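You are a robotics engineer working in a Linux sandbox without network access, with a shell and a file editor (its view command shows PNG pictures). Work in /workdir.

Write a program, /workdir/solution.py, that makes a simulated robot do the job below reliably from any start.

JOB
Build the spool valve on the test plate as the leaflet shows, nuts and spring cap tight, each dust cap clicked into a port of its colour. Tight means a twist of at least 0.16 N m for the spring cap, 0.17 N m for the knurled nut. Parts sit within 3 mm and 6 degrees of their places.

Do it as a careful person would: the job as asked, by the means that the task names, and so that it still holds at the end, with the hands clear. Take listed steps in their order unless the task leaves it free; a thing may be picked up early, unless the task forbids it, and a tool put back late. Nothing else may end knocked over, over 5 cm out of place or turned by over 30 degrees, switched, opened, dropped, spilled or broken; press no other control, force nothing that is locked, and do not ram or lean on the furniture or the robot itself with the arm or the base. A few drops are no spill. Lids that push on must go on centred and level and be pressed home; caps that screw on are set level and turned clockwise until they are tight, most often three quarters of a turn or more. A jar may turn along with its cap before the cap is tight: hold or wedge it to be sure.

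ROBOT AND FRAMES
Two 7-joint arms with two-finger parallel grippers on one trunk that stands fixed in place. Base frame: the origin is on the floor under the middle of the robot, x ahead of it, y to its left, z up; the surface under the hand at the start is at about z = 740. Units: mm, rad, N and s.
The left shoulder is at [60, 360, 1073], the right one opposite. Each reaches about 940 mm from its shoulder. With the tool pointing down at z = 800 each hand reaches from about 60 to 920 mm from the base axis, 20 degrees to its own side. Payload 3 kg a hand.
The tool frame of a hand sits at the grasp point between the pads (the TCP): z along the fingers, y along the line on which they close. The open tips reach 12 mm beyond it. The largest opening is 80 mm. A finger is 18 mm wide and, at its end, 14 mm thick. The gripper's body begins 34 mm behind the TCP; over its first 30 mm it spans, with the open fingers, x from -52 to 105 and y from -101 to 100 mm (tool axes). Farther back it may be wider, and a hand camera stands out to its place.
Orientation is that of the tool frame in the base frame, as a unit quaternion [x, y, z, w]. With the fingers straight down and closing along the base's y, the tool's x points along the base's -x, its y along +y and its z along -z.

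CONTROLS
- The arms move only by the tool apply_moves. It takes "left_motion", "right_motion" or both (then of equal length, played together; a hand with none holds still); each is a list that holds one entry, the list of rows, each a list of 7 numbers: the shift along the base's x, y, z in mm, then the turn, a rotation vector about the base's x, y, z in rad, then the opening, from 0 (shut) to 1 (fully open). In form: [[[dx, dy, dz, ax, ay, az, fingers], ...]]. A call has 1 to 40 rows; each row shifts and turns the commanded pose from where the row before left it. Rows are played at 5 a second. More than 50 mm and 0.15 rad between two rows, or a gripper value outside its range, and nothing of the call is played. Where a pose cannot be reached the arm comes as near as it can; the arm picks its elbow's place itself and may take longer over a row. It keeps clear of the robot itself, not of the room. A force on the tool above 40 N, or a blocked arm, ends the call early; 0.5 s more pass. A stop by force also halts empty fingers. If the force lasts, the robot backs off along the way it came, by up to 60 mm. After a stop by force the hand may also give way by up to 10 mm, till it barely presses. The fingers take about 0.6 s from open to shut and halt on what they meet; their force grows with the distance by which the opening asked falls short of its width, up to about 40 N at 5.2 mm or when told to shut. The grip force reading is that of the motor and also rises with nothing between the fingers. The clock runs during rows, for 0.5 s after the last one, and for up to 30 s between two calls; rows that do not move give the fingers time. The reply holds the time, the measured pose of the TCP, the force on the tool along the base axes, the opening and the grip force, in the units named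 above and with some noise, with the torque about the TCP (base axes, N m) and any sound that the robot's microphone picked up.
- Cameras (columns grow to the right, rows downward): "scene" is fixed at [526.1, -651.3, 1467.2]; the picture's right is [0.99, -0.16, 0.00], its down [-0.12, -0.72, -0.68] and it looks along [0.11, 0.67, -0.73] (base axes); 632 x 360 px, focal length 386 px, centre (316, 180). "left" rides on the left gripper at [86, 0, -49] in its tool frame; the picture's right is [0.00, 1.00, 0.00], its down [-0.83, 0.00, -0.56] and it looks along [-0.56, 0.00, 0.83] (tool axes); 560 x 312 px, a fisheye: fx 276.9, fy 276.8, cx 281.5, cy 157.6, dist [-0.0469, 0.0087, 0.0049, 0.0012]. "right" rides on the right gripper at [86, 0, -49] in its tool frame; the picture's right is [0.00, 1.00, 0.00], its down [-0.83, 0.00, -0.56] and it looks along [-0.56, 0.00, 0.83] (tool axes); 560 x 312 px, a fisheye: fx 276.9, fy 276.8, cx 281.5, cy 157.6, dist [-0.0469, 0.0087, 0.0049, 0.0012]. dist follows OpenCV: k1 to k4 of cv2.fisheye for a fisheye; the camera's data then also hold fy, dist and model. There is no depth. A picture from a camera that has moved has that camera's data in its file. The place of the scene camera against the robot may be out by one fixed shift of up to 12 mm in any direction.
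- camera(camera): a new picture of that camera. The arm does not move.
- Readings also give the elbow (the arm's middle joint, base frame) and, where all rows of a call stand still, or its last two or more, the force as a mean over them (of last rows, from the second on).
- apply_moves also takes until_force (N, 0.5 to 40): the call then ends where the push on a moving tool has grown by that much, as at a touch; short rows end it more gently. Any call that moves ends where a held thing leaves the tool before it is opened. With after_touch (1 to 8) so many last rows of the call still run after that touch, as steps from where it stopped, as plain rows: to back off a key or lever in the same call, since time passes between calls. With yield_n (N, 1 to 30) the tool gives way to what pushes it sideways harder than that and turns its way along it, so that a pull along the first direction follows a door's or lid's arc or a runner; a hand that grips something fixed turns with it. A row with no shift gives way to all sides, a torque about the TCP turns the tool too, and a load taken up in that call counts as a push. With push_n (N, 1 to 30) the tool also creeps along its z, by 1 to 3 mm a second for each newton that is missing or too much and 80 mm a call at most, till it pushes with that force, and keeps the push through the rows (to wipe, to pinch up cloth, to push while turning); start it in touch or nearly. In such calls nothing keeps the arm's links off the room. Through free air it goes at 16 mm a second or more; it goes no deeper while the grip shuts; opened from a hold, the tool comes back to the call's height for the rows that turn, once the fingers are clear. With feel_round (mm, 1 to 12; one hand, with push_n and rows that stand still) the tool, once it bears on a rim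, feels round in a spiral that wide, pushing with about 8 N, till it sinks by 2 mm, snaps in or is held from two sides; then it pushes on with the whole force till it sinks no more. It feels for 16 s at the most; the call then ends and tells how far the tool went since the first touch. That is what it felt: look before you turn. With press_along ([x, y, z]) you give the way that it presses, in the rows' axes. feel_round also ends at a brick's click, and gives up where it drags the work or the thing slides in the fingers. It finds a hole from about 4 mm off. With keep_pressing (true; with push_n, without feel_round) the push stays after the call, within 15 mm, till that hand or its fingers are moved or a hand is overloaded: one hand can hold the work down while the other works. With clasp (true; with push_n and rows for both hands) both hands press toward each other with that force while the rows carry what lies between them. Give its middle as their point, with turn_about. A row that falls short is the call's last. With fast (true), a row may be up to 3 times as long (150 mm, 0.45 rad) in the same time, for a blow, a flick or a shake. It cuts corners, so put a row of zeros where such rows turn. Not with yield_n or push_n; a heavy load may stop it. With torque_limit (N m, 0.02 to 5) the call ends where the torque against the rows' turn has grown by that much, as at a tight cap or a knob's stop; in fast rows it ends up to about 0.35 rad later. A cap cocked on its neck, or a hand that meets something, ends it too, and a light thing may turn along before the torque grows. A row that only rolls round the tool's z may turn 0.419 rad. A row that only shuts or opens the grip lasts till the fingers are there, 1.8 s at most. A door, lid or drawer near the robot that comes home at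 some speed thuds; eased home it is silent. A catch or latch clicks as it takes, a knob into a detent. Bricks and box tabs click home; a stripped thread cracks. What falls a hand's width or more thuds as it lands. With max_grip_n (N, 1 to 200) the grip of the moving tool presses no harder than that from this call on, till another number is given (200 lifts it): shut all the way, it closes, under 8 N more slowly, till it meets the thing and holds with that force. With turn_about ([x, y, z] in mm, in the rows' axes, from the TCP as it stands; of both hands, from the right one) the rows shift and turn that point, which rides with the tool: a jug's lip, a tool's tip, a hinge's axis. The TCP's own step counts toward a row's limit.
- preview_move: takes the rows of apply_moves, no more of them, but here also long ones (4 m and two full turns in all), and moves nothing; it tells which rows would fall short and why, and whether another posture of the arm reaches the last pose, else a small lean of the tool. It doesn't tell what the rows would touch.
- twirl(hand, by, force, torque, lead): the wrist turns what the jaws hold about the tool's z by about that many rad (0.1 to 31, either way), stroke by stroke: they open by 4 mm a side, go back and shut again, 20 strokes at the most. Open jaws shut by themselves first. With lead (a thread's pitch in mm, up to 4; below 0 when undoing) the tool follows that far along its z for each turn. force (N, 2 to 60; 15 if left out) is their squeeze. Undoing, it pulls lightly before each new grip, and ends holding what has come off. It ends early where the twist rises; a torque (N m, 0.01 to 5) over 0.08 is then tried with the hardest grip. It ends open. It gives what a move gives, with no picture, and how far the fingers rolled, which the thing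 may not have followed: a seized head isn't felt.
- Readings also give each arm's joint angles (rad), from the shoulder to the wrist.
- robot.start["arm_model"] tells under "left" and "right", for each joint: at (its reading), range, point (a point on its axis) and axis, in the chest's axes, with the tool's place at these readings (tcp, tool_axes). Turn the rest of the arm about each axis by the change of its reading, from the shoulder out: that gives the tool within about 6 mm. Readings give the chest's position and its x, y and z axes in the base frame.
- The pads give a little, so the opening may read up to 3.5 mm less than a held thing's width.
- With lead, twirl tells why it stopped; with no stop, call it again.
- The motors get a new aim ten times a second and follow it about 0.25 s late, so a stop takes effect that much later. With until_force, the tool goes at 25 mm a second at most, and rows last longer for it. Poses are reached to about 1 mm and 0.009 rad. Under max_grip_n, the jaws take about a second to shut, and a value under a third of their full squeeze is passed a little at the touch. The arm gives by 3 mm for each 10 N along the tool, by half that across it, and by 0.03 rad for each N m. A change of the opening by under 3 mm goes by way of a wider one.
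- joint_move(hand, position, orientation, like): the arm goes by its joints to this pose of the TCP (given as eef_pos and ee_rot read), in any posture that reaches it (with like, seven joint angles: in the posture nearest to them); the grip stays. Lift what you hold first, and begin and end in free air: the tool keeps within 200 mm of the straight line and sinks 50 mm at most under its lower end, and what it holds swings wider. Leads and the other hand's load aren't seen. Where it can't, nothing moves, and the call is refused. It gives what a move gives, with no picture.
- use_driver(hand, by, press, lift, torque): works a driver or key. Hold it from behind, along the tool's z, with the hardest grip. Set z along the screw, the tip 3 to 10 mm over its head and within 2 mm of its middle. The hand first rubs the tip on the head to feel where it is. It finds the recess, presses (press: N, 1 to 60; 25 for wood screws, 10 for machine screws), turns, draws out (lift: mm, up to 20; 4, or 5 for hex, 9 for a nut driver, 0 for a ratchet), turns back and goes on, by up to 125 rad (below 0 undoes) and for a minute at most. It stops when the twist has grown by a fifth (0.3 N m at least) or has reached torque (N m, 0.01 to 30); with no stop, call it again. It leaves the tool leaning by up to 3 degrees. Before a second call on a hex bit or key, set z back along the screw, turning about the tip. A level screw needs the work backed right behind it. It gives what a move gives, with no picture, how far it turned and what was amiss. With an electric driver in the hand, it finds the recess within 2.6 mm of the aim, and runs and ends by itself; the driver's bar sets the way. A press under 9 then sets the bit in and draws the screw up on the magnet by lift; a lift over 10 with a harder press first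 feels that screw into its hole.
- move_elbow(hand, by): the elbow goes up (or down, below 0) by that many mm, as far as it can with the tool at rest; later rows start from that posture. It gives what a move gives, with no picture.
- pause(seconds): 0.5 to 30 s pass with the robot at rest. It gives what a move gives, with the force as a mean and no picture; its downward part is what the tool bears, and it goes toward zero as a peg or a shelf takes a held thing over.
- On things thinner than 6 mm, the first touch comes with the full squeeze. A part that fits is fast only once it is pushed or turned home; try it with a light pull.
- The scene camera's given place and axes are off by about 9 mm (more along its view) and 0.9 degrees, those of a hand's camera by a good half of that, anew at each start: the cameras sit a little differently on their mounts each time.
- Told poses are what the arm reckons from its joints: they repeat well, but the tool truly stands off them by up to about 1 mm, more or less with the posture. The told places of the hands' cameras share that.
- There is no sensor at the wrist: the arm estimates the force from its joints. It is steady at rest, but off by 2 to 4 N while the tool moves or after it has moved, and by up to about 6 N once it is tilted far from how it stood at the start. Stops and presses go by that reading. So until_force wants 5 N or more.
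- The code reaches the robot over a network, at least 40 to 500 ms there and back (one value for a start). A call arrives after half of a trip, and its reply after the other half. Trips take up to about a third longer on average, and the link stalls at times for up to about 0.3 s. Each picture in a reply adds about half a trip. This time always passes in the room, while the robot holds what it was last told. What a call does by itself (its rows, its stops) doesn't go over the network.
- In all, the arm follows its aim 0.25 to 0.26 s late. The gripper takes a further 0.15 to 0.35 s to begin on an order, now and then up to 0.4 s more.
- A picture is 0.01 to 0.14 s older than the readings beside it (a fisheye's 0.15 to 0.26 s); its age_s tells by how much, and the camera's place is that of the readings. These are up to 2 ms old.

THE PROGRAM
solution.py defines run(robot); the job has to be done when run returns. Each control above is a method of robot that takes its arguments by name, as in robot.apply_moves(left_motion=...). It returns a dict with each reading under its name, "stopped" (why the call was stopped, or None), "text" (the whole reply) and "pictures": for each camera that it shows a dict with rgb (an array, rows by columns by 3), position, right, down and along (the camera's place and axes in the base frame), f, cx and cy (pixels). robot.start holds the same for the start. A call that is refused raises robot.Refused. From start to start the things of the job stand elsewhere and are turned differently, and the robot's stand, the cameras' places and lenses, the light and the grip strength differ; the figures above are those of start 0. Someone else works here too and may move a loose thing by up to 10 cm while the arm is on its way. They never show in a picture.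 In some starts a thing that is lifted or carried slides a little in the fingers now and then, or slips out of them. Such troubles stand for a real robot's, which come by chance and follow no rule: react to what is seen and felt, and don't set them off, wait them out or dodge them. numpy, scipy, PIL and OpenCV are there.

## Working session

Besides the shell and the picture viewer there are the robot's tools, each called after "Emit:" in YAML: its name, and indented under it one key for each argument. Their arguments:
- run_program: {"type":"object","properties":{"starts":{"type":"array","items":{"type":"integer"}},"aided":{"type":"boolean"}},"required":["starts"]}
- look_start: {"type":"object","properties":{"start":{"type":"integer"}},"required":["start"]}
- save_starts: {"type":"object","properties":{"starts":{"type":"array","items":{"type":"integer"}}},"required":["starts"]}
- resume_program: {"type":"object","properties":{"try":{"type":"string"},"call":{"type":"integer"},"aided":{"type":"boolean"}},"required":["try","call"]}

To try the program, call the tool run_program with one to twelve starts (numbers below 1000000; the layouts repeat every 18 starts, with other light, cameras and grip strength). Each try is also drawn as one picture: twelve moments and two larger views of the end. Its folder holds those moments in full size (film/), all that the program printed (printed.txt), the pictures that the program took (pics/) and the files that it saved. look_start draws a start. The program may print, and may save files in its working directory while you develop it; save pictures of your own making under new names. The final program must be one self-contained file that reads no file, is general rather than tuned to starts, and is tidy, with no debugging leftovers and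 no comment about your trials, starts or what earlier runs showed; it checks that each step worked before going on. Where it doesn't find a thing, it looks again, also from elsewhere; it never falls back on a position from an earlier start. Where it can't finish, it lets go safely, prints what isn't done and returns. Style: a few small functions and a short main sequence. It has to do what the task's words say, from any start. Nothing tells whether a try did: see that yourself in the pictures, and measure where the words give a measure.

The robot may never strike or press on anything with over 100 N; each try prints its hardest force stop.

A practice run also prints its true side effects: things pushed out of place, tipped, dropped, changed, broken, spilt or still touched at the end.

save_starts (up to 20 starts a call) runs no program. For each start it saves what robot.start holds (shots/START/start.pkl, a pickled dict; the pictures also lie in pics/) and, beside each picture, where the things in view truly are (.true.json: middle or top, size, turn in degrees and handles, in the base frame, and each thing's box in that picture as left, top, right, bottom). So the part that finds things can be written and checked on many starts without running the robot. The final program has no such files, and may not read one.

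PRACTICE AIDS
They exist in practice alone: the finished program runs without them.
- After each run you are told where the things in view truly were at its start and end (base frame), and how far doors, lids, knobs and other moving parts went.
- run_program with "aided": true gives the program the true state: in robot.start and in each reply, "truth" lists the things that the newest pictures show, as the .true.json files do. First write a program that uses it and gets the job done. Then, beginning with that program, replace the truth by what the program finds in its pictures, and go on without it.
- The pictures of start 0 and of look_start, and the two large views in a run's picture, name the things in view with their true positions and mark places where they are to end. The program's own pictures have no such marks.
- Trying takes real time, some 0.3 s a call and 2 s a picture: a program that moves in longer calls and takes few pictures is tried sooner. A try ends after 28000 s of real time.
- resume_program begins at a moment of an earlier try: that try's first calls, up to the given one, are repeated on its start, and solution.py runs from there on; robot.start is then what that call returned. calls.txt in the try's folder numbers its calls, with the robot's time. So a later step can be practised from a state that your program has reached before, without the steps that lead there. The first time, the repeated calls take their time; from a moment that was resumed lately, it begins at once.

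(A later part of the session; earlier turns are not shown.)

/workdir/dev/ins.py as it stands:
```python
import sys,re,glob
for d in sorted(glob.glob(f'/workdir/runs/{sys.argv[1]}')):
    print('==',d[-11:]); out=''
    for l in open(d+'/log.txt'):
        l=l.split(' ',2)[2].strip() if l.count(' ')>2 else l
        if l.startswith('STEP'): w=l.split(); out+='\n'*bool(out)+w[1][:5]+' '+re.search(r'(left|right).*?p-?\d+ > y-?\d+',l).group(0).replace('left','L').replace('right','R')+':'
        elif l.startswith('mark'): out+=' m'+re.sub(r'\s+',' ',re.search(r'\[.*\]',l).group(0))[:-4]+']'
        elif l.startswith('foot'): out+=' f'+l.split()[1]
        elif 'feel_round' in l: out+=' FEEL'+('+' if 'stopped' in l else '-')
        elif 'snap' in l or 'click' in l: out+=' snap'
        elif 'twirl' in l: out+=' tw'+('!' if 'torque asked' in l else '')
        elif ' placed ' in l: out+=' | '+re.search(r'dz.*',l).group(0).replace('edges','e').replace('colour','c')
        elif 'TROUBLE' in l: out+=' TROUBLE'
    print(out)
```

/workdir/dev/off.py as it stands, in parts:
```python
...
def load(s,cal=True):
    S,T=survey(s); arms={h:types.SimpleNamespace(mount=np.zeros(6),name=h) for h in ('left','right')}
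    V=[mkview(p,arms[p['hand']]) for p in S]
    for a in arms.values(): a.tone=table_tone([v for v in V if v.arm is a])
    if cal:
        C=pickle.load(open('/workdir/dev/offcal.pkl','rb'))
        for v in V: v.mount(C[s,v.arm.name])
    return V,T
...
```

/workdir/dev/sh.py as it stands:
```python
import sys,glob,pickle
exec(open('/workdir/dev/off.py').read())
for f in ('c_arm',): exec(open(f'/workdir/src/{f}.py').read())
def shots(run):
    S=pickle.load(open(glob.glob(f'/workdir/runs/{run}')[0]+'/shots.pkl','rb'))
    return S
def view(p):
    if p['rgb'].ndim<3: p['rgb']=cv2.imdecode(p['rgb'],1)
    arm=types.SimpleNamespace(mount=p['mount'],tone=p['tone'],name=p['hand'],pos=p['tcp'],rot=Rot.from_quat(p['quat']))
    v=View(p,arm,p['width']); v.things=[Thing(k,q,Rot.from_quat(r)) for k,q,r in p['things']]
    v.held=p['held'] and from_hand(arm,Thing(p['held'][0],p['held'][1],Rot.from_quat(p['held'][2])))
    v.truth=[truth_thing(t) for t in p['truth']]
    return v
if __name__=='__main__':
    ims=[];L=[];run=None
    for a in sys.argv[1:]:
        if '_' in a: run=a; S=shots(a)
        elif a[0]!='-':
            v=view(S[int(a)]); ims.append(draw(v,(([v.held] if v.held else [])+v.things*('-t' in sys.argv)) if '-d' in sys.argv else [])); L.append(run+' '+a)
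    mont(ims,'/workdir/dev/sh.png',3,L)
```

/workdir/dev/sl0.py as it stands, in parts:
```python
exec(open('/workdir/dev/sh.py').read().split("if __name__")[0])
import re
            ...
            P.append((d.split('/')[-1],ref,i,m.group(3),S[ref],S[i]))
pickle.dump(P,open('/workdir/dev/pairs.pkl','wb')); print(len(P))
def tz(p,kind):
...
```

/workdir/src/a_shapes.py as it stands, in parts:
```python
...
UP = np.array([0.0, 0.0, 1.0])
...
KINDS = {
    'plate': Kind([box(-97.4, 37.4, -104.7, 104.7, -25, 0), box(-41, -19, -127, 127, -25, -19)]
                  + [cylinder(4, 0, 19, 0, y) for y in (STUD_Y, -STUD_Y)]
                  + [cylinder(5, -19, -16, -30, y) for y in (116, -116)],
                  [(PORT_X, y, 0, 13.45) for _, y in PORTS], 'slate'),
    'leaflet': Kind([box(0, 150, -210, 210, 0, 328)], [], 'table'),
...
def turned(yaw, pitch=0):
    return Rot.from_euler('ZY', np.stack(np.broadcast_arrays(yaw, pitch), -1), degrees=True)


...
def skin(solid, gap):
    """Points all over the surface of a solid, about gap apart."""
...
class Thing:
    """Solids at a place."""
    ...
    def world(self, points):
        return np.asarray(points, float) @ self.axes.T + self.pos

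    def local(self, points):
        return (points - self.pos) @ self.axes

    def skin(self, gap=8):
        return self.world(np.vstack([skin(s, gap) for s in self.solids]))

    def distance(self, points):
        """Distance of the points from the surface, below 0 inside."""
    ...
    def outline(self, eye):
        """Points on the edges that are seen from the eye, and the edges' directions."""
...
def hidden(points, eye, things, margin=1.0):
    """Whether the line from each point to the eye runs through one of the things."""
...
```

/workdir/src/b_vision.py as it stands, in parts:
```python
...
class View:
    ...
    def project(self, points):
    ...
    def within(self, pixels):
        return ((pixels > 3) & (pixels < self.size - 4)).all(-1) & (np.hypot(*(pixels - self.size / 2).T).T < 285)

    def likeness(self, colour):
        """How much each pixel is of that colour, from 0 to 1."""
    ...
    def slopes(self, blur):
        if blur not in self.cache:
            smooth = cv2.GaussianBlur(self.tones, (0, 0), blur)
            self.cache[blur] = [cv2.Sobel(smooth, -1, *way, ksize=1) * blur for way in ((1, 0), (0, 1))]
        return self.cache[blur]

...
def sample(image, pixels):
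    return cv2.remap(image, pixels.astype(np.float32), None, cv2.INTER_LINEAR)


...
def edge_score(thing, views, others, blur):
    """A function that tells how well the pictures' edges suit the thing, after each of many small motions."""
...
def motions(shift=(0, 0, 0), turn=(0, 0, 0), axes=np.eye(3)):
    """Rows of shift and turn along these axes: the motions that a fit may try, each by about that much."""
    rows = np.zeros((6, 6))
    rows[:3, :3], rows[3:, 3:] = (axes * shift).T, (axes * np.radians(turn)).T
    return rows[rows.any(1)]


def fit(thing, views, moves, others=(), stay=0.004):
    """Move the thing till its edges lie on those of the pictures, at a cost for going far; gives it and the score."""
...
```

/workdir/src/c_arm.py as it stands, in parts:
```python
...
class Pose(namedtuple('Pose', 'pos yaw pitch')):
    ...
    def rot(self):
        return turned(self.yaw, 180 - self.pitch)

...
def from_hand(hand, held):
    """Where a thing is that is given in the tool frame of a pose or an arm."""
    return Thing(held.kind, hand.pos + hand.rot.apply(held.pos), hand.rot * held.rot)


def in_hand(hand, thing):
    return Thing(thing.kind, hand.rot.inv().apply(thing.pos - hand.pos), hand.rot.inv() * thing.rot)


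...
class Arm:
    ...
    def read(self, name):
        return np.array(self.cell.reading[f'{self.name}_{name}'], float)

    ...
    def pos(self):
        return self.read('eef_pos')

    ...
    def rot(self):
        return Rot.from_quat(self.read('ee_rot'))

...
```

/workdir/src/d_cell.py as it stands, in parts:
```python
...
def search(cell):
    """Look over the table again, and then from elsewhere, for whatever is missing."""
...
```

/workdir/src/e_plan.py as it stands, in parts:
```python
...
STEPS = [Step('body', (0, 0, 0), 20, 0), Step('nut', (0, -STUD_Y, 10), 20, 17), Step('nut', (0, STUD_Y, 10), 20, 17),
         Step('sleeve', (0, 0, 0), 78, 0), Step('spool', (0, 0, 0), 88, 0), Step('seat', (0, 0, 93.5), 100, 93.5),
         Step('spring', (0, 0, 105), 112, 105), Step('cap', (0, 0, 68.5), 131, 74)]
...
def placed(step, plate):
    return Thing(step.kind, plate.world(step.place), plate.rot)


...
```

View /workdir/dev/sh.png

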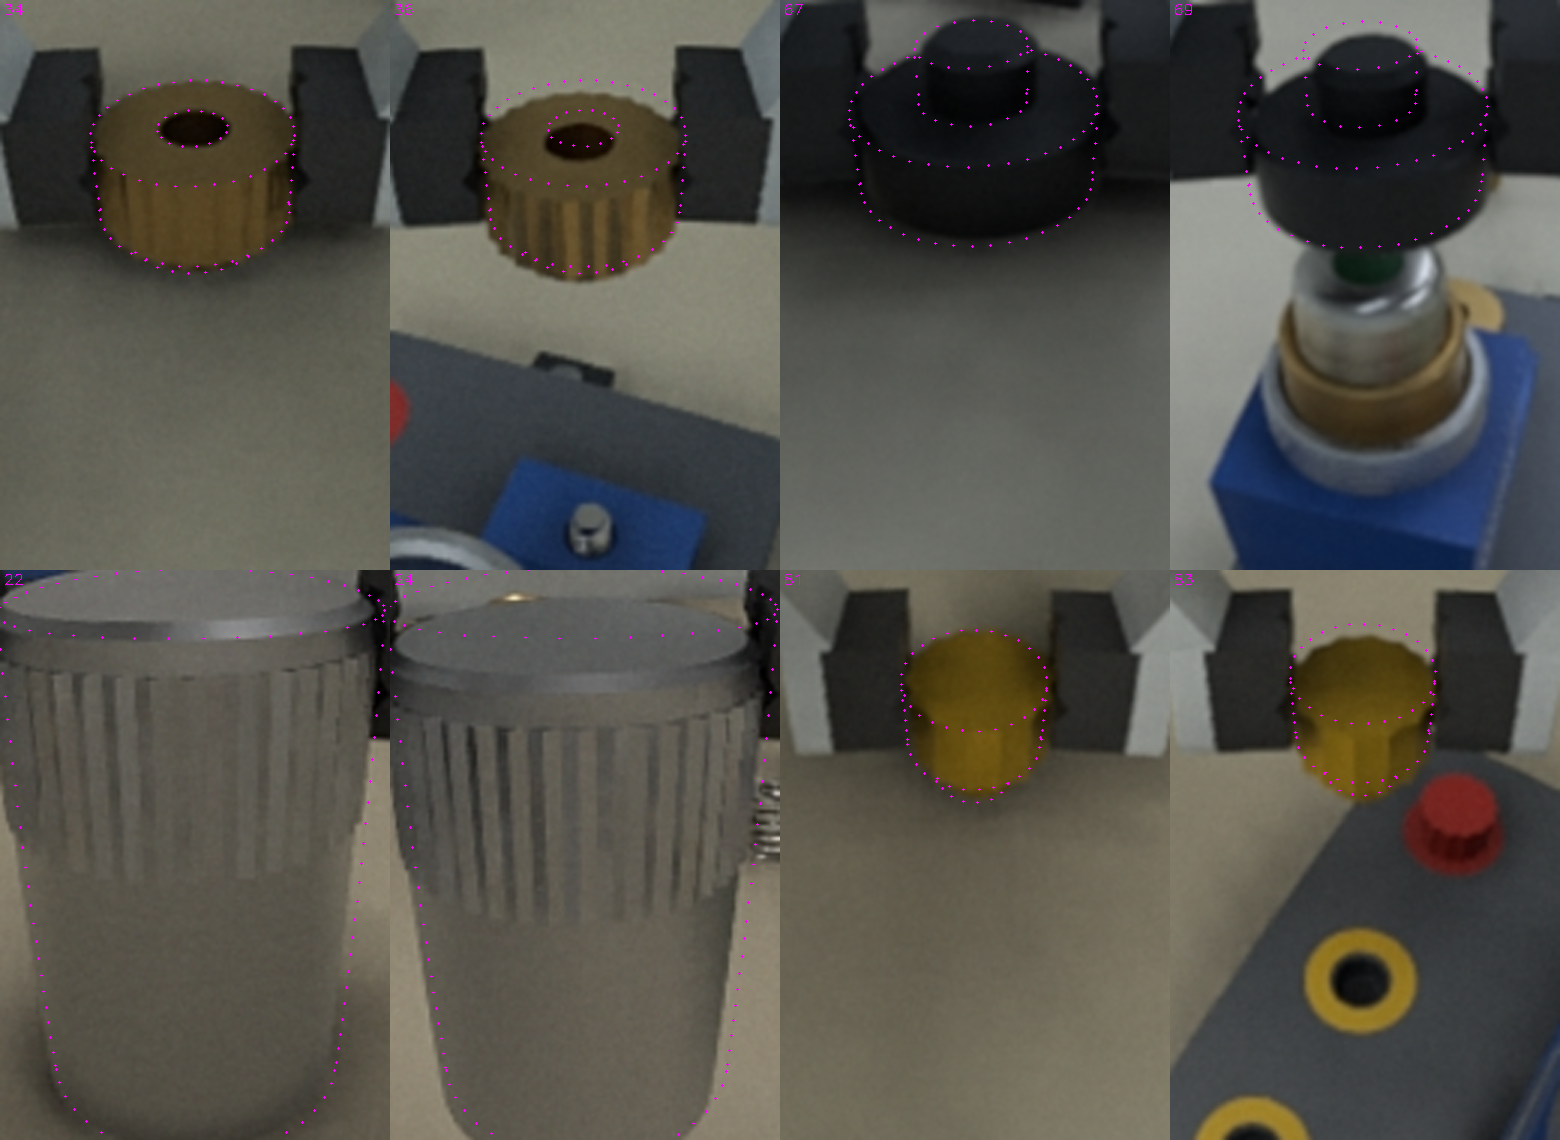

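```bash
cd /workdir && cat > dev/sl1.py <<'EOF'
exec(open('/workdir/dev/sh.py').read().split("if __name__")[0])
P=pickle.load(open('/workdir/dev/pairs.pkl','rb'))
D=np.arange(-3,12,.25); Y=np.arange(-1.5,1.6,.25)
def scanA(v,held):
    t=from_hand(v.arm,held); sc=edge_score(t,[v],[],1.0)
    sh=np.array([-UP*d+v.arm.rot.apply([0,y,0]) for d in D for y in Y])
    s=sc(sh,np.tile(np.eye(3),(len(sh),1,1))).reshape(len(D),len(Y)); i,j=np.unravel_index(s.argmax(),s.shape); return D[i],Y[j],s.max(),s[12].max()
def scanB(va,vb,held):
    ta,tb=from_hand(va.arm,held),from_hand(vb.arm,held)
    pts=ta.skin(1.5); pts=np.vstack([pts[~hidden(pts,va.eye,[ta],-.15)],ta.outline(va.eye)[0]])
    pts=pts[va.within(va.project(pts))&~hidden(pts,va.eye,[va.fingers],.3)]
    pb=tb.world(ta.local(pts))
    def g(v,p):
        s=np.concatenate([sample(im,v.project(np.float32(p))) for im in v.slopes(1.0)],2); n=np.linalg.norm(s,axis=2,keepdims=True); s=s/(n+.1)
        s=s.reshape(len(s),-1); return s/np.linalg.norm(s,axis=1,keepdims=True)
    sh=np.array([-UP*d+vb.arm.rot.apply([0,y,0]) for d in D for y in Y])
    s=(g(vb,pb+sh[:,None])@g(va,pts[None])[0]).reshape(len(D),len(Y)); i,j=np.unravel_index(s.argmax(),s.shape); return D[i],Y[j],s.max(),s[12].max()
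for run,a,b,kind,pa,pb in sorted(P,key=lambda p:p[3]):
    va,vb=view(dict(pa)),view(dict(pb)); held=in_hand(va.arm,va.held)
    A0,A1,B=scanA(va,held),scanA(vb,held),scanB(va,vb,held)
    if abs(A1[0])>1.2 or abs(B[0])>.6 or B[2]<.4 or abs(A0[0])>1.5: print(run[2:],a,b,kind,'A0',np.array(A0),'A1',np.array(A1),'B',np.array(B))
EOF
OMP_NUM_THREADS=1 python3 dev/sl1.py
```

```text
7_start10 22 24 body A0 [-1.   -1.    0.59  0.57] A1 [-1.5  -1.25  0.45  0.39] B [-0.75 -0.25  0.65  0.59]
7_start10 87 89 cap A0 [-0.25 -0.5   0.46  0.46] A1 [ 0.5  -0.5   0.5   0.49] B [0.75 0.25 0.29 0.26]
7_start12 69 71 cap A0 [-0.25 -0.75  0.41  0.41] A1 [ 1.25 -1.25  0.45  0.38] B [1.25 0.   0.52 0.41]
7_start15 22 24 cap A0 [0.   1.   0.39 0.39] A1 [3.25 1.25 0.49 0.38] B [5.25 0.   0.4  0.32]
6_start0 27 28 nut A0 [-0.25  0.75  0.67  0.65] A1 [-1.25  0.    0.72  0.44] B [-1.   -0.75  0.63  0.47]
6_start9 32 33 nut A0 [-0.5   1.    0.67  0.65] A1 [-0.5   1.25  0.65  0.59] B [-0.75  0.25  0.43  0.41]
7_start12 33 35 nut A0 [ 0.   -0.25  0.64  0.64] A1 [-1.    0.5   0.7   0.58] B [-1.   1.   0.6  0.5]
7_start12 39 41 nut A0 [-0.25 -0.5   0.67  0.66] A1 [ 0.75 -0.5   0.68  0.62] B [0.75 0.5  0.37 0.34]
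7_start14 44 46 nut A0 [0.   0.5  0.64 0.64] A1 [-0.5  -0.75  0.7   0.65] B [-0.75 -1.25  0.71  0.65]
7_start14 50 52 nut A0 [ 0.   -0.25  0.71  0.71] A1 [-0.25  1.25  0.7   0.7 ] B [-1.    1.5   0.34  0.31]
7_start2 28 30 nut A0 [0.   0.   0.68 0.68] A1 [ 0.   -0.5   0.73  0.73] B [-0.5  -0.5   0.39  0.39]
7_start2 34 36 nut A0 [ 0.   -0.25  0.63  0.63] A1 [2.   0.5  0.69 0.29] B [1.75 1.   0.58 0.33]
7_start2 34 41 nut A0 [ 0.   -0.25  0.63  0.63] A1 [6.5  0.25 0.63 0.21] B [6.25 0.5  0.65 0.21]
7_start6 22 24 nut A0 [ 0.   -1.5   0.68  0.68] A1 [ 0.75 -1.5   0.63  0.53] B [ 0.75 -1.5   0.65  0.56]
7_start12 75 77 red A0 [-0.25 -0.5   0.55  0.55] A1 [ 1.   -0.75  0.66  0.58] B [1.75 0.   0.61 0.54]
7_start14 86 88 red A0 [0.   0.5  0.66 0.66] A1 [-1.    0.75  0.66  0.58] B [-0.75  0.25  0.87  0.83]
6_start0 47 48 seat A0 [ 0.   -0.25  0.61  0.61] A1 [0.5  0.5  0.64 0.62] B [0.75 0.75 0.54 0.5 ]
7_start10 67 69 seat A0 [ 0.   -1.25  0.59  0.59] A1 [ 1.75 -1.25  0.58  0.4 ] B [2.   0.   0.7  0.46]
7_start10 67 72 seat A0 [ 0.   -1.25  0.59  0.59] A1 [ 1.   -0.75  0.59  0.47] B [1.5  0.25 0.69 0.53]
7_start10 75 77 seat A0 [-0.5  -0.25  0.65  0.62] A1 [ 0.25 -0.75  0.68  0.67] B [ 0.75 -0.25  0.8   0.73]
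7_start2 62 64 seat A0 [0.25 0.   0.55 0.55] A1 [0.   0.5  0.58 0.58] B [0.25 1.   0.38 0.38]
6_start9 37 38 sleeve A0 [-0.5   0.5   0.65  0.64] A1 [-1.25 -0.25  0.67  0.64] B [-0.25 -0.25  0.78  0.77]
6_start0 52 53 spring A0 [-0.5  -0.5   0.53  0.53] A1 [3.   1.25 0.55 0.53] B [0.25 0.   0.78 0.69]
7_start12 81 83 yellow A0 [ 0.   -0.5   0.62  0.62] A1 [2.5  0.   0.67 0.43] B [2.25 0.5  0.77 0.69]
7_start14 98 100 yellow A0 [0.   0.25 0.65 0.65] A1 [-2.75  1.25  0.67  0.5 ] B [-1.5   1.    0.69  0.64]
7_start6 81 83 yellow A0 [ 0.   -0.75  0.62  0.62] A1 [ 2.5  -0.25  0.68  0.4 ] B [2.5  0.5  0.82 0.64]
7_start6 87 89 yellow A0 [0.   1.5  0.66 0.66] A1 [-1.   -0.25  0.65  0.61] B [-1.   -1.5   0.52  0.51]
```

```bash
cd /workdir && python3 dev/ins.py '017_start*' | grep -E "==|^(red|yello|green|cap)" | cut -c1-150; grep -h -A11 "STEP red" runs/017_start6/log.txt | cut -c1-260; grep -h "twirl" runs/017_start6/log.txt | cut -c1-600
```

```text
== /017_start1
== 017_start10
cap L y-82 p0 > y-75: m[-0.68 0.15 ] f0.05 tw tw! | dz -0.85 e 0.38 c 0.98
red R y98 p0 > y90: m[-0.35 -0.13 ] f1.08 snap | dz 0.17 e 0.58 c 0.84
yello R y45 p-15 > y120: m[-0.3 -0.14 ] f1.30 snap | dz 0.19 e 0.61 c 0.99
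yello R y75 p15 > y60: m[-0.2 -0.21 ] f1.18 snap | dz -0.12 e 0.58 c 0.54
green R y30 p0 > y75: m[-0.37 -0.23 ] f1.36 snap | dz 0.10 e 0.48 c 0.57
== 017_start11
== 017_start12
cap R y52 p0 > y75: m[-0.25 -0.16 ] f0.17 tw tw! | dz -0.77 e 0.49 c 0.79
red R y0 p0 > y90: m[-0.08 -0.32 ] f1.14 snap | dz 0.78 e 0.55 c 0.89
yello R y38 p-15 > y120: m[ 0.19 -0.42 ] f2.51 snap f1.31 | dz 0.35 e 0.60 c 0.97
yello R y90 p25 > y60: m[-0.08 0.42 ] snap f0.26 | dz 0.61 e 0.63 c 0.48
green R y15 p15 > y75: m[-0.22 0.04 ] f1.20 snap | dz 0.40 e 0.52 c 0.56
== 017_start14
cap R y52 p0 > y75: m[-0.62 -0.45 ] f0.81 tw tw! | dz -0.97 e 0.52 c 0.95
red R y45 p0 > y90: m[-0.14 -0.08 ] f0.84 snap | dz 0.48 e 0.57 c 0.87
yello R y105 p25 > y15: m[-0.16 0.31 ] snap f0.85 | dz 0.15 e 0.65 c 0.54
yello R y15 p-28 > y150: m[ 0.15 -0.27 ] f1.94 snap | dz 0.96 e 0.61 c 0.99
green R y105 p15 > y90: m[ 0.12 -0.45 ] f1.23 snap | dz 0.30 e 0.53 c 0.59
== 017_start15
cap R y75 p0 > y60: m[-0.69 -0.6 ] f-0.16 tw tw! | dz -0.91 e 0.47 c 0.92
red R y112 p0 > y90: m[-0.22 -0.27 ] f0.86 snap | dz 0.02 e 0.60 c 0.94
yello R y52 p-15 > y120: m[-0.08 -0.26 ] f1.35 snap | dz -0.40 e 0.64 c 0.98
yello R y82 p33 > y60: m[-0.31 0.32 ] f0.91 snap | dz 0.19 e 0.61 c 0.53
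green R y0 p0 > y60: m[-0.42 0. ] f1.22 snap | dz 0.15 e 0.47 c 0.57
== /017_start2
cap R y60 p0 > y75: m[ 0.17 -0.48 ] f0.17 tw tw! | dz -0.76 e 0.49 c 0.74
red R y45 p0 > y90: m[-0.11 -0.01 ] f1.34 snap | dz 0.62 e 0.56 c 0.94
yello R y75 p-15 > y120: m[ 0.15 -0.11 ] f1.25 snap | dz 0.40 e 0.59 c 0.98
yello R y90 p0 > y60: m[ 0.14 -0.29 ] f1.49 snap | dz 0.66 e 0.53 c 0.71
green R y0 p0 > y75: m[0.01 0.05 ] f0.82 snap | dz 0.33 e 0.46 c 0.75
== /017_start3
== /017_start4
== /017_start5
== /017_start6
cap R y60 p0 > y75: m[ 0.23 -0.56 ] f0.27 tw tw! | dz -1.46 e 0.48 c 0.93
red R y38 p25 > y15: m[-0.45 0.03 ] f1.63 snap | dz -0.10 e 0.60 c 0.58
yello R y52 p-15 > y120: m[ 0.2 -0.3 ] f2.15 snap f0.95 | dz 0.35 e 0.63 c 0.96
yello L y158 p-28 > y-105: m[0.01 0.48 ] f1.69 snap | dz 1.38 e 0.59 c 0.99
green R y90 p0 > y60: m[-0.32 -0.31 ] f1.61 snap | dz 0.22 e 0.48 c 0.54
== /017_start7
673s/1814/87 #361 STEP red [ 825.53 -132.51  740.  ] up True right y38 p25 > y15 p25 at [631.38  44.64 756.56] cost 2.3
682s/1828/87 #365 [73] above red [ 826.31 -133.59  740.68] yaw 120.8 tilt 0.0 err [ 1.31 -0.59  0.68] tilt 0 yaw -8.0 edges 0.63 colour 0.70
691s/1841/87 #371 [74] close red [ 826.42 -133.55  740.61] yaw 120.8 tilt 0.0 err [ 1.42 -0.55  0.61] tilt 0 yaw -8.0 edges 0.63 colour 0.53
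695s/1849/87 #374 [75] shut red [ 826.42 -133.55  740.61] yaw 120.8 tilt 0.0 err [0.42 0.45 0.61] tilt 1 yaw -8.0 held [11.78  0.18 25.17] 19.0 22.2
700s/1860/87 #378 [76] lifted red [ 826.47 -133.37  770.51] yaw 120.8 tilt 0.1 err [0.49 0.64 0.51] tilt 1 yaw -8.0
706s/1873/87 #381 [77] hold red [631.63  43.55 847.51] yaw 98.1 tilt 0.2 err [ 1.67 -0.45  0.51] tilt 1 yaw -53.0 held [11.78 -0.76 25.17] edges 0.65 colour 0.62 18.9 22.2
706s/1873/87 #381 mark plate [-0.45  0.03  0.  ] 0.05 0.63
708s/1877/87 #382 hover [ 0.14 -0.02 14.33] tilt [0.08 0.05] 1
711s/1882/87 #383   >  {'until_force': 8} r [632.   45.9 786.1] F [0.0, -2.9, -0.1] T 0.23 w 18.90 ['stopped in row 10 (right hand): FORCE']
711s/1882/87 #383 foot 1.63
713s/1886/87 #384   >  {'until_force': 20} r [632.1  45.3 784.8] F [1.0, -3.4, 7.1] T 0.27 w 18.90 ['heard: snap']
721s/1901/87 #390 [78] placed red [632.07  44.3  756.58] yaw -0.0 tilt 0.0 err [ 1.07 -0.7   0.58] tilt 0 yaw -53.0 dz -0.10 edges 0.60 colour 0.58
628s/1721/86 #356   > twirl {'hand': 'right', 'by': 12, 'force': 15, 'lead': 1.5, 'torque': 0.3} r [702.3 -30.2 898. ] F [1.5, -1.1, -0.3] T 0.13 w 65.80 ['fingers rolled: 12.008', 'strokes: 6']
668s/1802/86 #357   > twirl {'hand': 'right', 'by': 12, 'force': 15, 'lead': 1.5, 'torque': 0.3} r [701.7 -30.9 895.8] F [1.3, -0.8, -2.3] T 0.02 w 64.80 ['fingers rolled: 6.789', 'strokes: 5', 'stopped: the twist at the wrist rose to the torque asked for']
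```

```bash
cd /workdir && grep -h -A28 "STEP nut" runs/016_start9/log.txt | grep -E "torque_limit|foot|STEP|placed" | cut -c1-230 | head -24; grep -h -i "left the tool\|leaves\|slip\|thud\|TROUBLE" runs/01[67]*/log.txt | cut -c1-330
```

```text
182s #94 STEP nut [742.2    1.21 740.  ] up True left y-52 p0 > y-80 p0 at [650.65 -36.93 775.19] cost 2.6
228s #122 foot 1.26
261s #132   >  {'torque_limit': 0.33} l [651.2 -36.8 792.2] F [0.4, 0.7, -1.1] T 0.03 w 24.30 []
289s #140   >  {'torque_limit': 0.33} l [650.9 -36.8 792.2] F [0.3, -0.6, -1.1] T -0.09 w 23.80 []
321s #149   >  {'torque_limit': 0.33} l [651.3 -36.7 792.7] F [-1.7, -1.2, -1.6] T 0.04 w 24.40 []
351s #158   >  {'torque_limit': 0.33} l [651.1 -36.5 792.1] F [6.2, 0.6, -1.8] T -0.10 w 23.80 []
381s #167   >  {'torque_limit': 0.33} l [651.4 -36.2 792.1] F [1.4, 0.0, -1.6] T -0.08 w 24.30 []
412s #176   >  {'torque_limit': 0.33} l [651.4 -36.6 792.3] F [-0.5, -2.0, -1.3] T -0.05 w 24.40 []
440s #185   >  {'torque_limit': 0.33} l [651.  -36.9 792.9] F [1.8, 0.9, -0.9] T -0.04 w 24.20 []
467s #191   >  {'torque_limit': 0.33} l [651.  -37.  792.6] F [0.3, 0.0, 0.0] T -0.13 w 23.90 []
498s #200   >  {'torque_limit': 0.33} l [651.2 -36.6 791.8] F [1.2, -0.8, 0.0] T 0.08 w 24.30 []
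528s #209   >  {'torque_limit': 0.33} l [651.  -36.2 792.6] F [3.3, -0.3, 0.4] T 0.05 w 24.20 []
562s #218   >  {'torque_limit': 0.33} l [650.9 -36.9 792.8] F [0.5, -2.9, 1.4] T 0.21 w 24.20 []
589s #227   >  {'torque_limit': 0.33} l [650.7 -37.4 792. ] F [0.4, 1.2, -2.6] T -0.04 w 23.60 ['stopped in row 3 (left hand): the torque grew by the amount asked; the commanded pose is now the measured one']
594s #232 [29] placed nut [650.7  -36.5  775.26] yaw 0.1 tilt 0.0 err [-0.3   1.5   0.26] tilt 0 yaw -86.0 dz 0.47 edges 0.70 colour 0.52
594s #232 STEP nut [ 494.86 -329.85  740.  ] up True right y8 p0 > y100 p0 at [650.55  79.07 775.19] cost 1.4
647s #260 foot 0.57
681s #272   >  {'torque_limit': 0.33} r [650.9  78.1 793.1] F [1.3, 3.6, 0.8] T -0.04 w 24.30 []
711s #281   >  {'torque_limit': 0.33} r [651.2  78.3 792.1] F [-0.4, 1.5, -1.2] T -0.03 w 24.40 []
741s #290   >  {'torque_limit': 0.33} r [651.   78.7 793.8] F [2.9, 3.6, -0.3] T -0.02 w 24.40 []
771s #299   >  {'torque_limit': 0.33} r [650.8  77.4 792.9] F [0.4, 3.4, -0.4] T -0.14 w 24.20 []
802s #308   >  {'torque_limit': 0.33} r [651.1  78.2 793.5] F [-0.4, 1.9, 0.9] T -0.02 w 24.30 []
828s #314   >  {'torque_limit': 0.33} r [651.   78.2 793.2] F [0.5, 1.8, 0.9] T -0.03 w 24.10 []
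859s #323   >  {'torque_limit': 0.33} r [650.8  77.7 793.3] F [0.5, 4.0, 1.0] T -0.06 w 24.10 []
903s #455 TROUBLE the cap is not where it was
115s #64 TROUBLE the body is not where it was
137s #95 TROUBLE the cap is not where it was
131s #63 TROUBLE the cap is not where it was
816s #384 TROUBLE the spool does not go in
1105s #418 TROUBLE the spool does not go in
208s/1086/85 #149   >  {} r [ 424.  -192.3  772. ] F [1.1, -0.2, 2.3] T -0.08 w 0.00 ['stopped in row 1 (right hand): the held thing left the tool']
208s/1086/85 #149 TROUBLE the right arm did not get to [ 424. -193.  787.]: stopped in row 1 (right hand): the held thing left the tool; the commanded pose is now the measured one
490s/1558/93 #321 TROUBLE the seat does not go in
171s/1026/85 #117   >  {} r [ 482.7 -382.2  787.9] F [0.1, 0.1, -0.5] T -0.15 w 0.00 ['stopped in row 1 (right hand): the held thing left the tool']
171s/1026/85 #117 TROUBLE the right arm did not get to [ 650. -138.  875.]: stopped in row 1 (right hand): the held thing left the tool; the commanded pose is now the measured one
284s/1142/83 #162 TROUBLE the nut does not go in
289s/1153/83 #167 TROUBLE the right arm did not get to [399.   0. 828.]: stopped in row 2 (right hand): the force on the tool passed its limit at 40 N (the readings are from after the stop); the commanded pose is now the measured one
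```

```bash
cd /workdir && cat > dev/pl1.py <<'EOF'
exec(open('/workdir/dev/sh.py').read().split("if __name__")[0])
exec(open('/workdir/src/e_plan.py').read())
import re,collections
def showing2(thing, view, others):
    points = thing.skin(4)
    points = points[view.within(view.project(points))]
    others=[t for t in others if t.distance(thing.middle)<200]
    points = points[~hidden(points, view.eye, [thing], -0.15)]
    points = points[~hidden(points, view.eye, [view.fingers, *others])]
    return sample(view.likeness(KINDS[thing.kind].colour), view.project(points)[None]).mean() if len(points) else 0
R=collections.defaultdict(list)
for d in sorted(glob.glob('/workdir/runs/01[67]*')):
    if not os.path.exists(d+'/shots.pkl'): continue
    S=shots(d.split('/')[-1]); k=0
    for l in open(d+'/log.txt'):
        m=re.search(r'\[(\d+)\] (placed|above) (\w+) \[(.*?)\]',l)
        if not m: continue
        p=S[int(m.group(1))]; v=view(p)
        if m.group(2)=='above':
            t=min([t for t in v.things if t.kind==m.group(3)],key=lambda t:np.linalg.norm(t.pos-np.fromstring(m.group(4),sep=' ')))
            o=[q for q in v.things if q is not t]
            seen,e=fit(t,[v],motions([2,2,0],[0,0,2*(t.kind=='body')]),o); R['above',t.kind].append((e,showing2(seen,v,o),0))
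            t=Thing(t.kind,t.pos+v.arm.rot.apply([0,t.width+10,0]),t.rot)
            seen,e=fit(t,[v],motions([2,2,0],[0,0,2*(t.kind=='body')]),o); R['gone',t.kind].append((e,showing2(seen,v,o),0))
            continue
        plate=Thing('plate',p['plate'][0],turned(p['plate'][1]))
        for tag,j in (('in',k),('next',k+1)):
            if j<12:
                goal=placed(STEPS[j],plate); o=v.things+([placed(STEPS[k],plate)] if j>k else [])
                if STEPS[j].kind=='nut' and tag=='in' and '017' in d: goal=Thing('nut',goal.pos+7*UP,goal.rot)
                seen,e=fit(goal,[v],motions([0,0,2]),o); R[tag,goal.kind].append((e,showing2(seen,v,o),seen.pos[2]-goal.pos[2]))
        k+=1
for key in sorted(R,key=lambda k:(k[1],k[0])):
    a=np.array(R[key]); s=a[:,0]+a[:,1]; print(f'{key[1]:7}{key[0]:6}',len(a),'e %.2f-%.2f c %.2f-%.2f sum %.2f-%.2f dz %.1f..%.1f'%(a[:,0].min(),a[:,0].max(),a[:,1].min(),a[:,1].max(),s.min(),s.max(),a[:,2].min(),a[:,2].max()))
EOF
OMP_NUM_THREADS=1 python3 dev/pl1.py; grep -h " shut " runs/01[567]*/log.txt | awk '{print int($NF+.5)}' | sort -n | uniq -c | tr '\n' ';'
```

```text
body   above  10 e 0.14-0.61 c 0.25-0.64 sum 0.39-1.22 dz 0.0..0.0
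body   gone   10 e 0.03-0.20 c 0.00-0.41 sum 0.03-0.56 dz 0.0..0.0
body   in     9 e 0.48-0.58 c 0.43-0.74 sum 0.97-1.26 dz -1.6..1.3
cap    above  10 e 0.28-0.37 c 0.21-0.26 sum 0.50-0.63 dz 0.0..0.0
cap    gone   10 e 0.04-0.26 c 0.00-0.02 sum 0.05-0.28 dz 0.0..0.0
cap    in     6 e 0.38-0.52 c 0.20-0.31 sum 0.66-0.78 dz -1.5..-0.8
cap    next   7 e 0.14-0.27 c 0.05-0.07 sum 0.19-0.34 dz -5.8..0.1
green  above  6 e 0.62-0.70 c 0.48-0.69 sum 1.10-1.32 dz 0.0..0.0
green  gone   6 e 0.06-0.28 c 0.01-0.08 sum 0.06-0.29 dz 0.0..0.0
green  in     6 e 0.46-0.53 c 0.45-0.57 sum 0.93-1.06 dz 0.1..0.4
green  next   6 e 0.17-0.50 c 0.30-0.69 sum 0.48-1.07 dz -7.2..4.7
nut    above  25 e 0.50-0.62 c 0.55-0.66 sum 1.07-1.22 dz 0.0..0.0
nut    gone   25 e 0.03-0.12 c 0.00-0.03 sum 0.03-0.14 dz 0.0..0.0
nut    in     18 e 0.61-0.76 c 0.00-0.52 sum 0.70-1.22 dz -0.5..0.8
nut    next   18 e 0.00-0.62 c 0.00-0.00 sum 0.00-0.62 dz -5.1..0.0
red    above  6 e 0.63-0.67 c 0.49-0.63 sum 1.12-1.30 dz 0.0..0.0
red    gone   6 e 0.05-0.20 c 0.01-0.07 sum 0.05-0.25 dz 0.0..0.0
red    in     6 e 0.55-0.60 c 0.43-0.67 sum 1.04-1.22 dz -0.1..0.8
red    next   6 e 0.00-0.53 c 0.00-0.67 sum 0.00-1.17 dz -5.3..2.4
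seat   above  8 e 0.53-0.60 c 0.44-0.59 sum 1.01-1.12 dz 0.0..0.0
seat   gone   8 e 0.04-0.12 c 0.00-0.01 sum 0.04-0.13 dz 0.0..0.0
seat   in     7 e 0.45-0.59 c 0.51-0.66 sum 0.97-1.18 dz -1.4..0.6
seat   next   7 e 0.35-0.42 c 0.00-0.02 sum 0.35-0.43 dz -10.5..0.9
sleeve above  9 e 0.54-0.57 c 0.31-0.44 sum 0.85-0.99 dz 0.0..0.0
sleeve gone   9 e 0.02-0.22 c 0.00-0.00 sum 0.02-0.22 dz 0.0..0.0
sleeve in     9 e 0.61-0.67 c 0.12-0.29 sum 0.75-0.90 dz -2.5..0.0
sleeve next   9 e 0.43-0.52 c 0.00-0.00 sum 0.43-0.52 dz -11.6..-5.7
spool  above  9 e 0.38-0.46 c 0.45-0.61 sum 0.87-1.02 dz 0.0..0.0
spool  gone   9 e 0.02-0.16 c 0.01-0.15 sum 0.04-0.22 dz 0.0..0.0
spool  in     7 e 0.40-0.59 c 0.10-0.15 sum 0.55-0.70 dz -2.7..0.4
spool  next   9 e 0.44-0.65 c 0.00-0.02 sum 0.45-0.65 dz -12.5..-2.2
spring above  7 e 0.30-0.48 c 0.42-0.59 sum 0.76-0.90 dz 0.0..0.0
spring gone   7 e 0.03-0.07 c 0.00-0.01 sum 0.04-0.08 dz 0.0..0.0
spring in     7 e 0.38-0.52 c 0.63-0.75 sum 1.07-1.27 dz -0.8..2.2
spring next   7 e 0.10-0.35 c 0.03-0.13 sum 0.15-0.42 dz -12.4..3.1
yellow above  12 e 0.61-0.66 c 0.42-0.61 sum 1.05-1.26 dz 0.0..0.0
yellow gone   12 e 0.05-0.27 c 0.00-0.07 sum 0.05-0.28 dz 0.0..0.0
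yellow in     12 e 0.53-0.65 c 0.41-0.72 sum 0.96-1.33 dz -0.4..1.3
yellow next   12 e 0.33-0.57 c 0.52-0.68 sum 0.99-1.09 dz -9.5..1.4
      1 19;      1 21;     14 22;      1 23;      8 24;      2 27;      2 28;      2 29;     11 30;      1 31;      1 39;     13 40;     24 41;     13 42;      1 43;      3 44;
```

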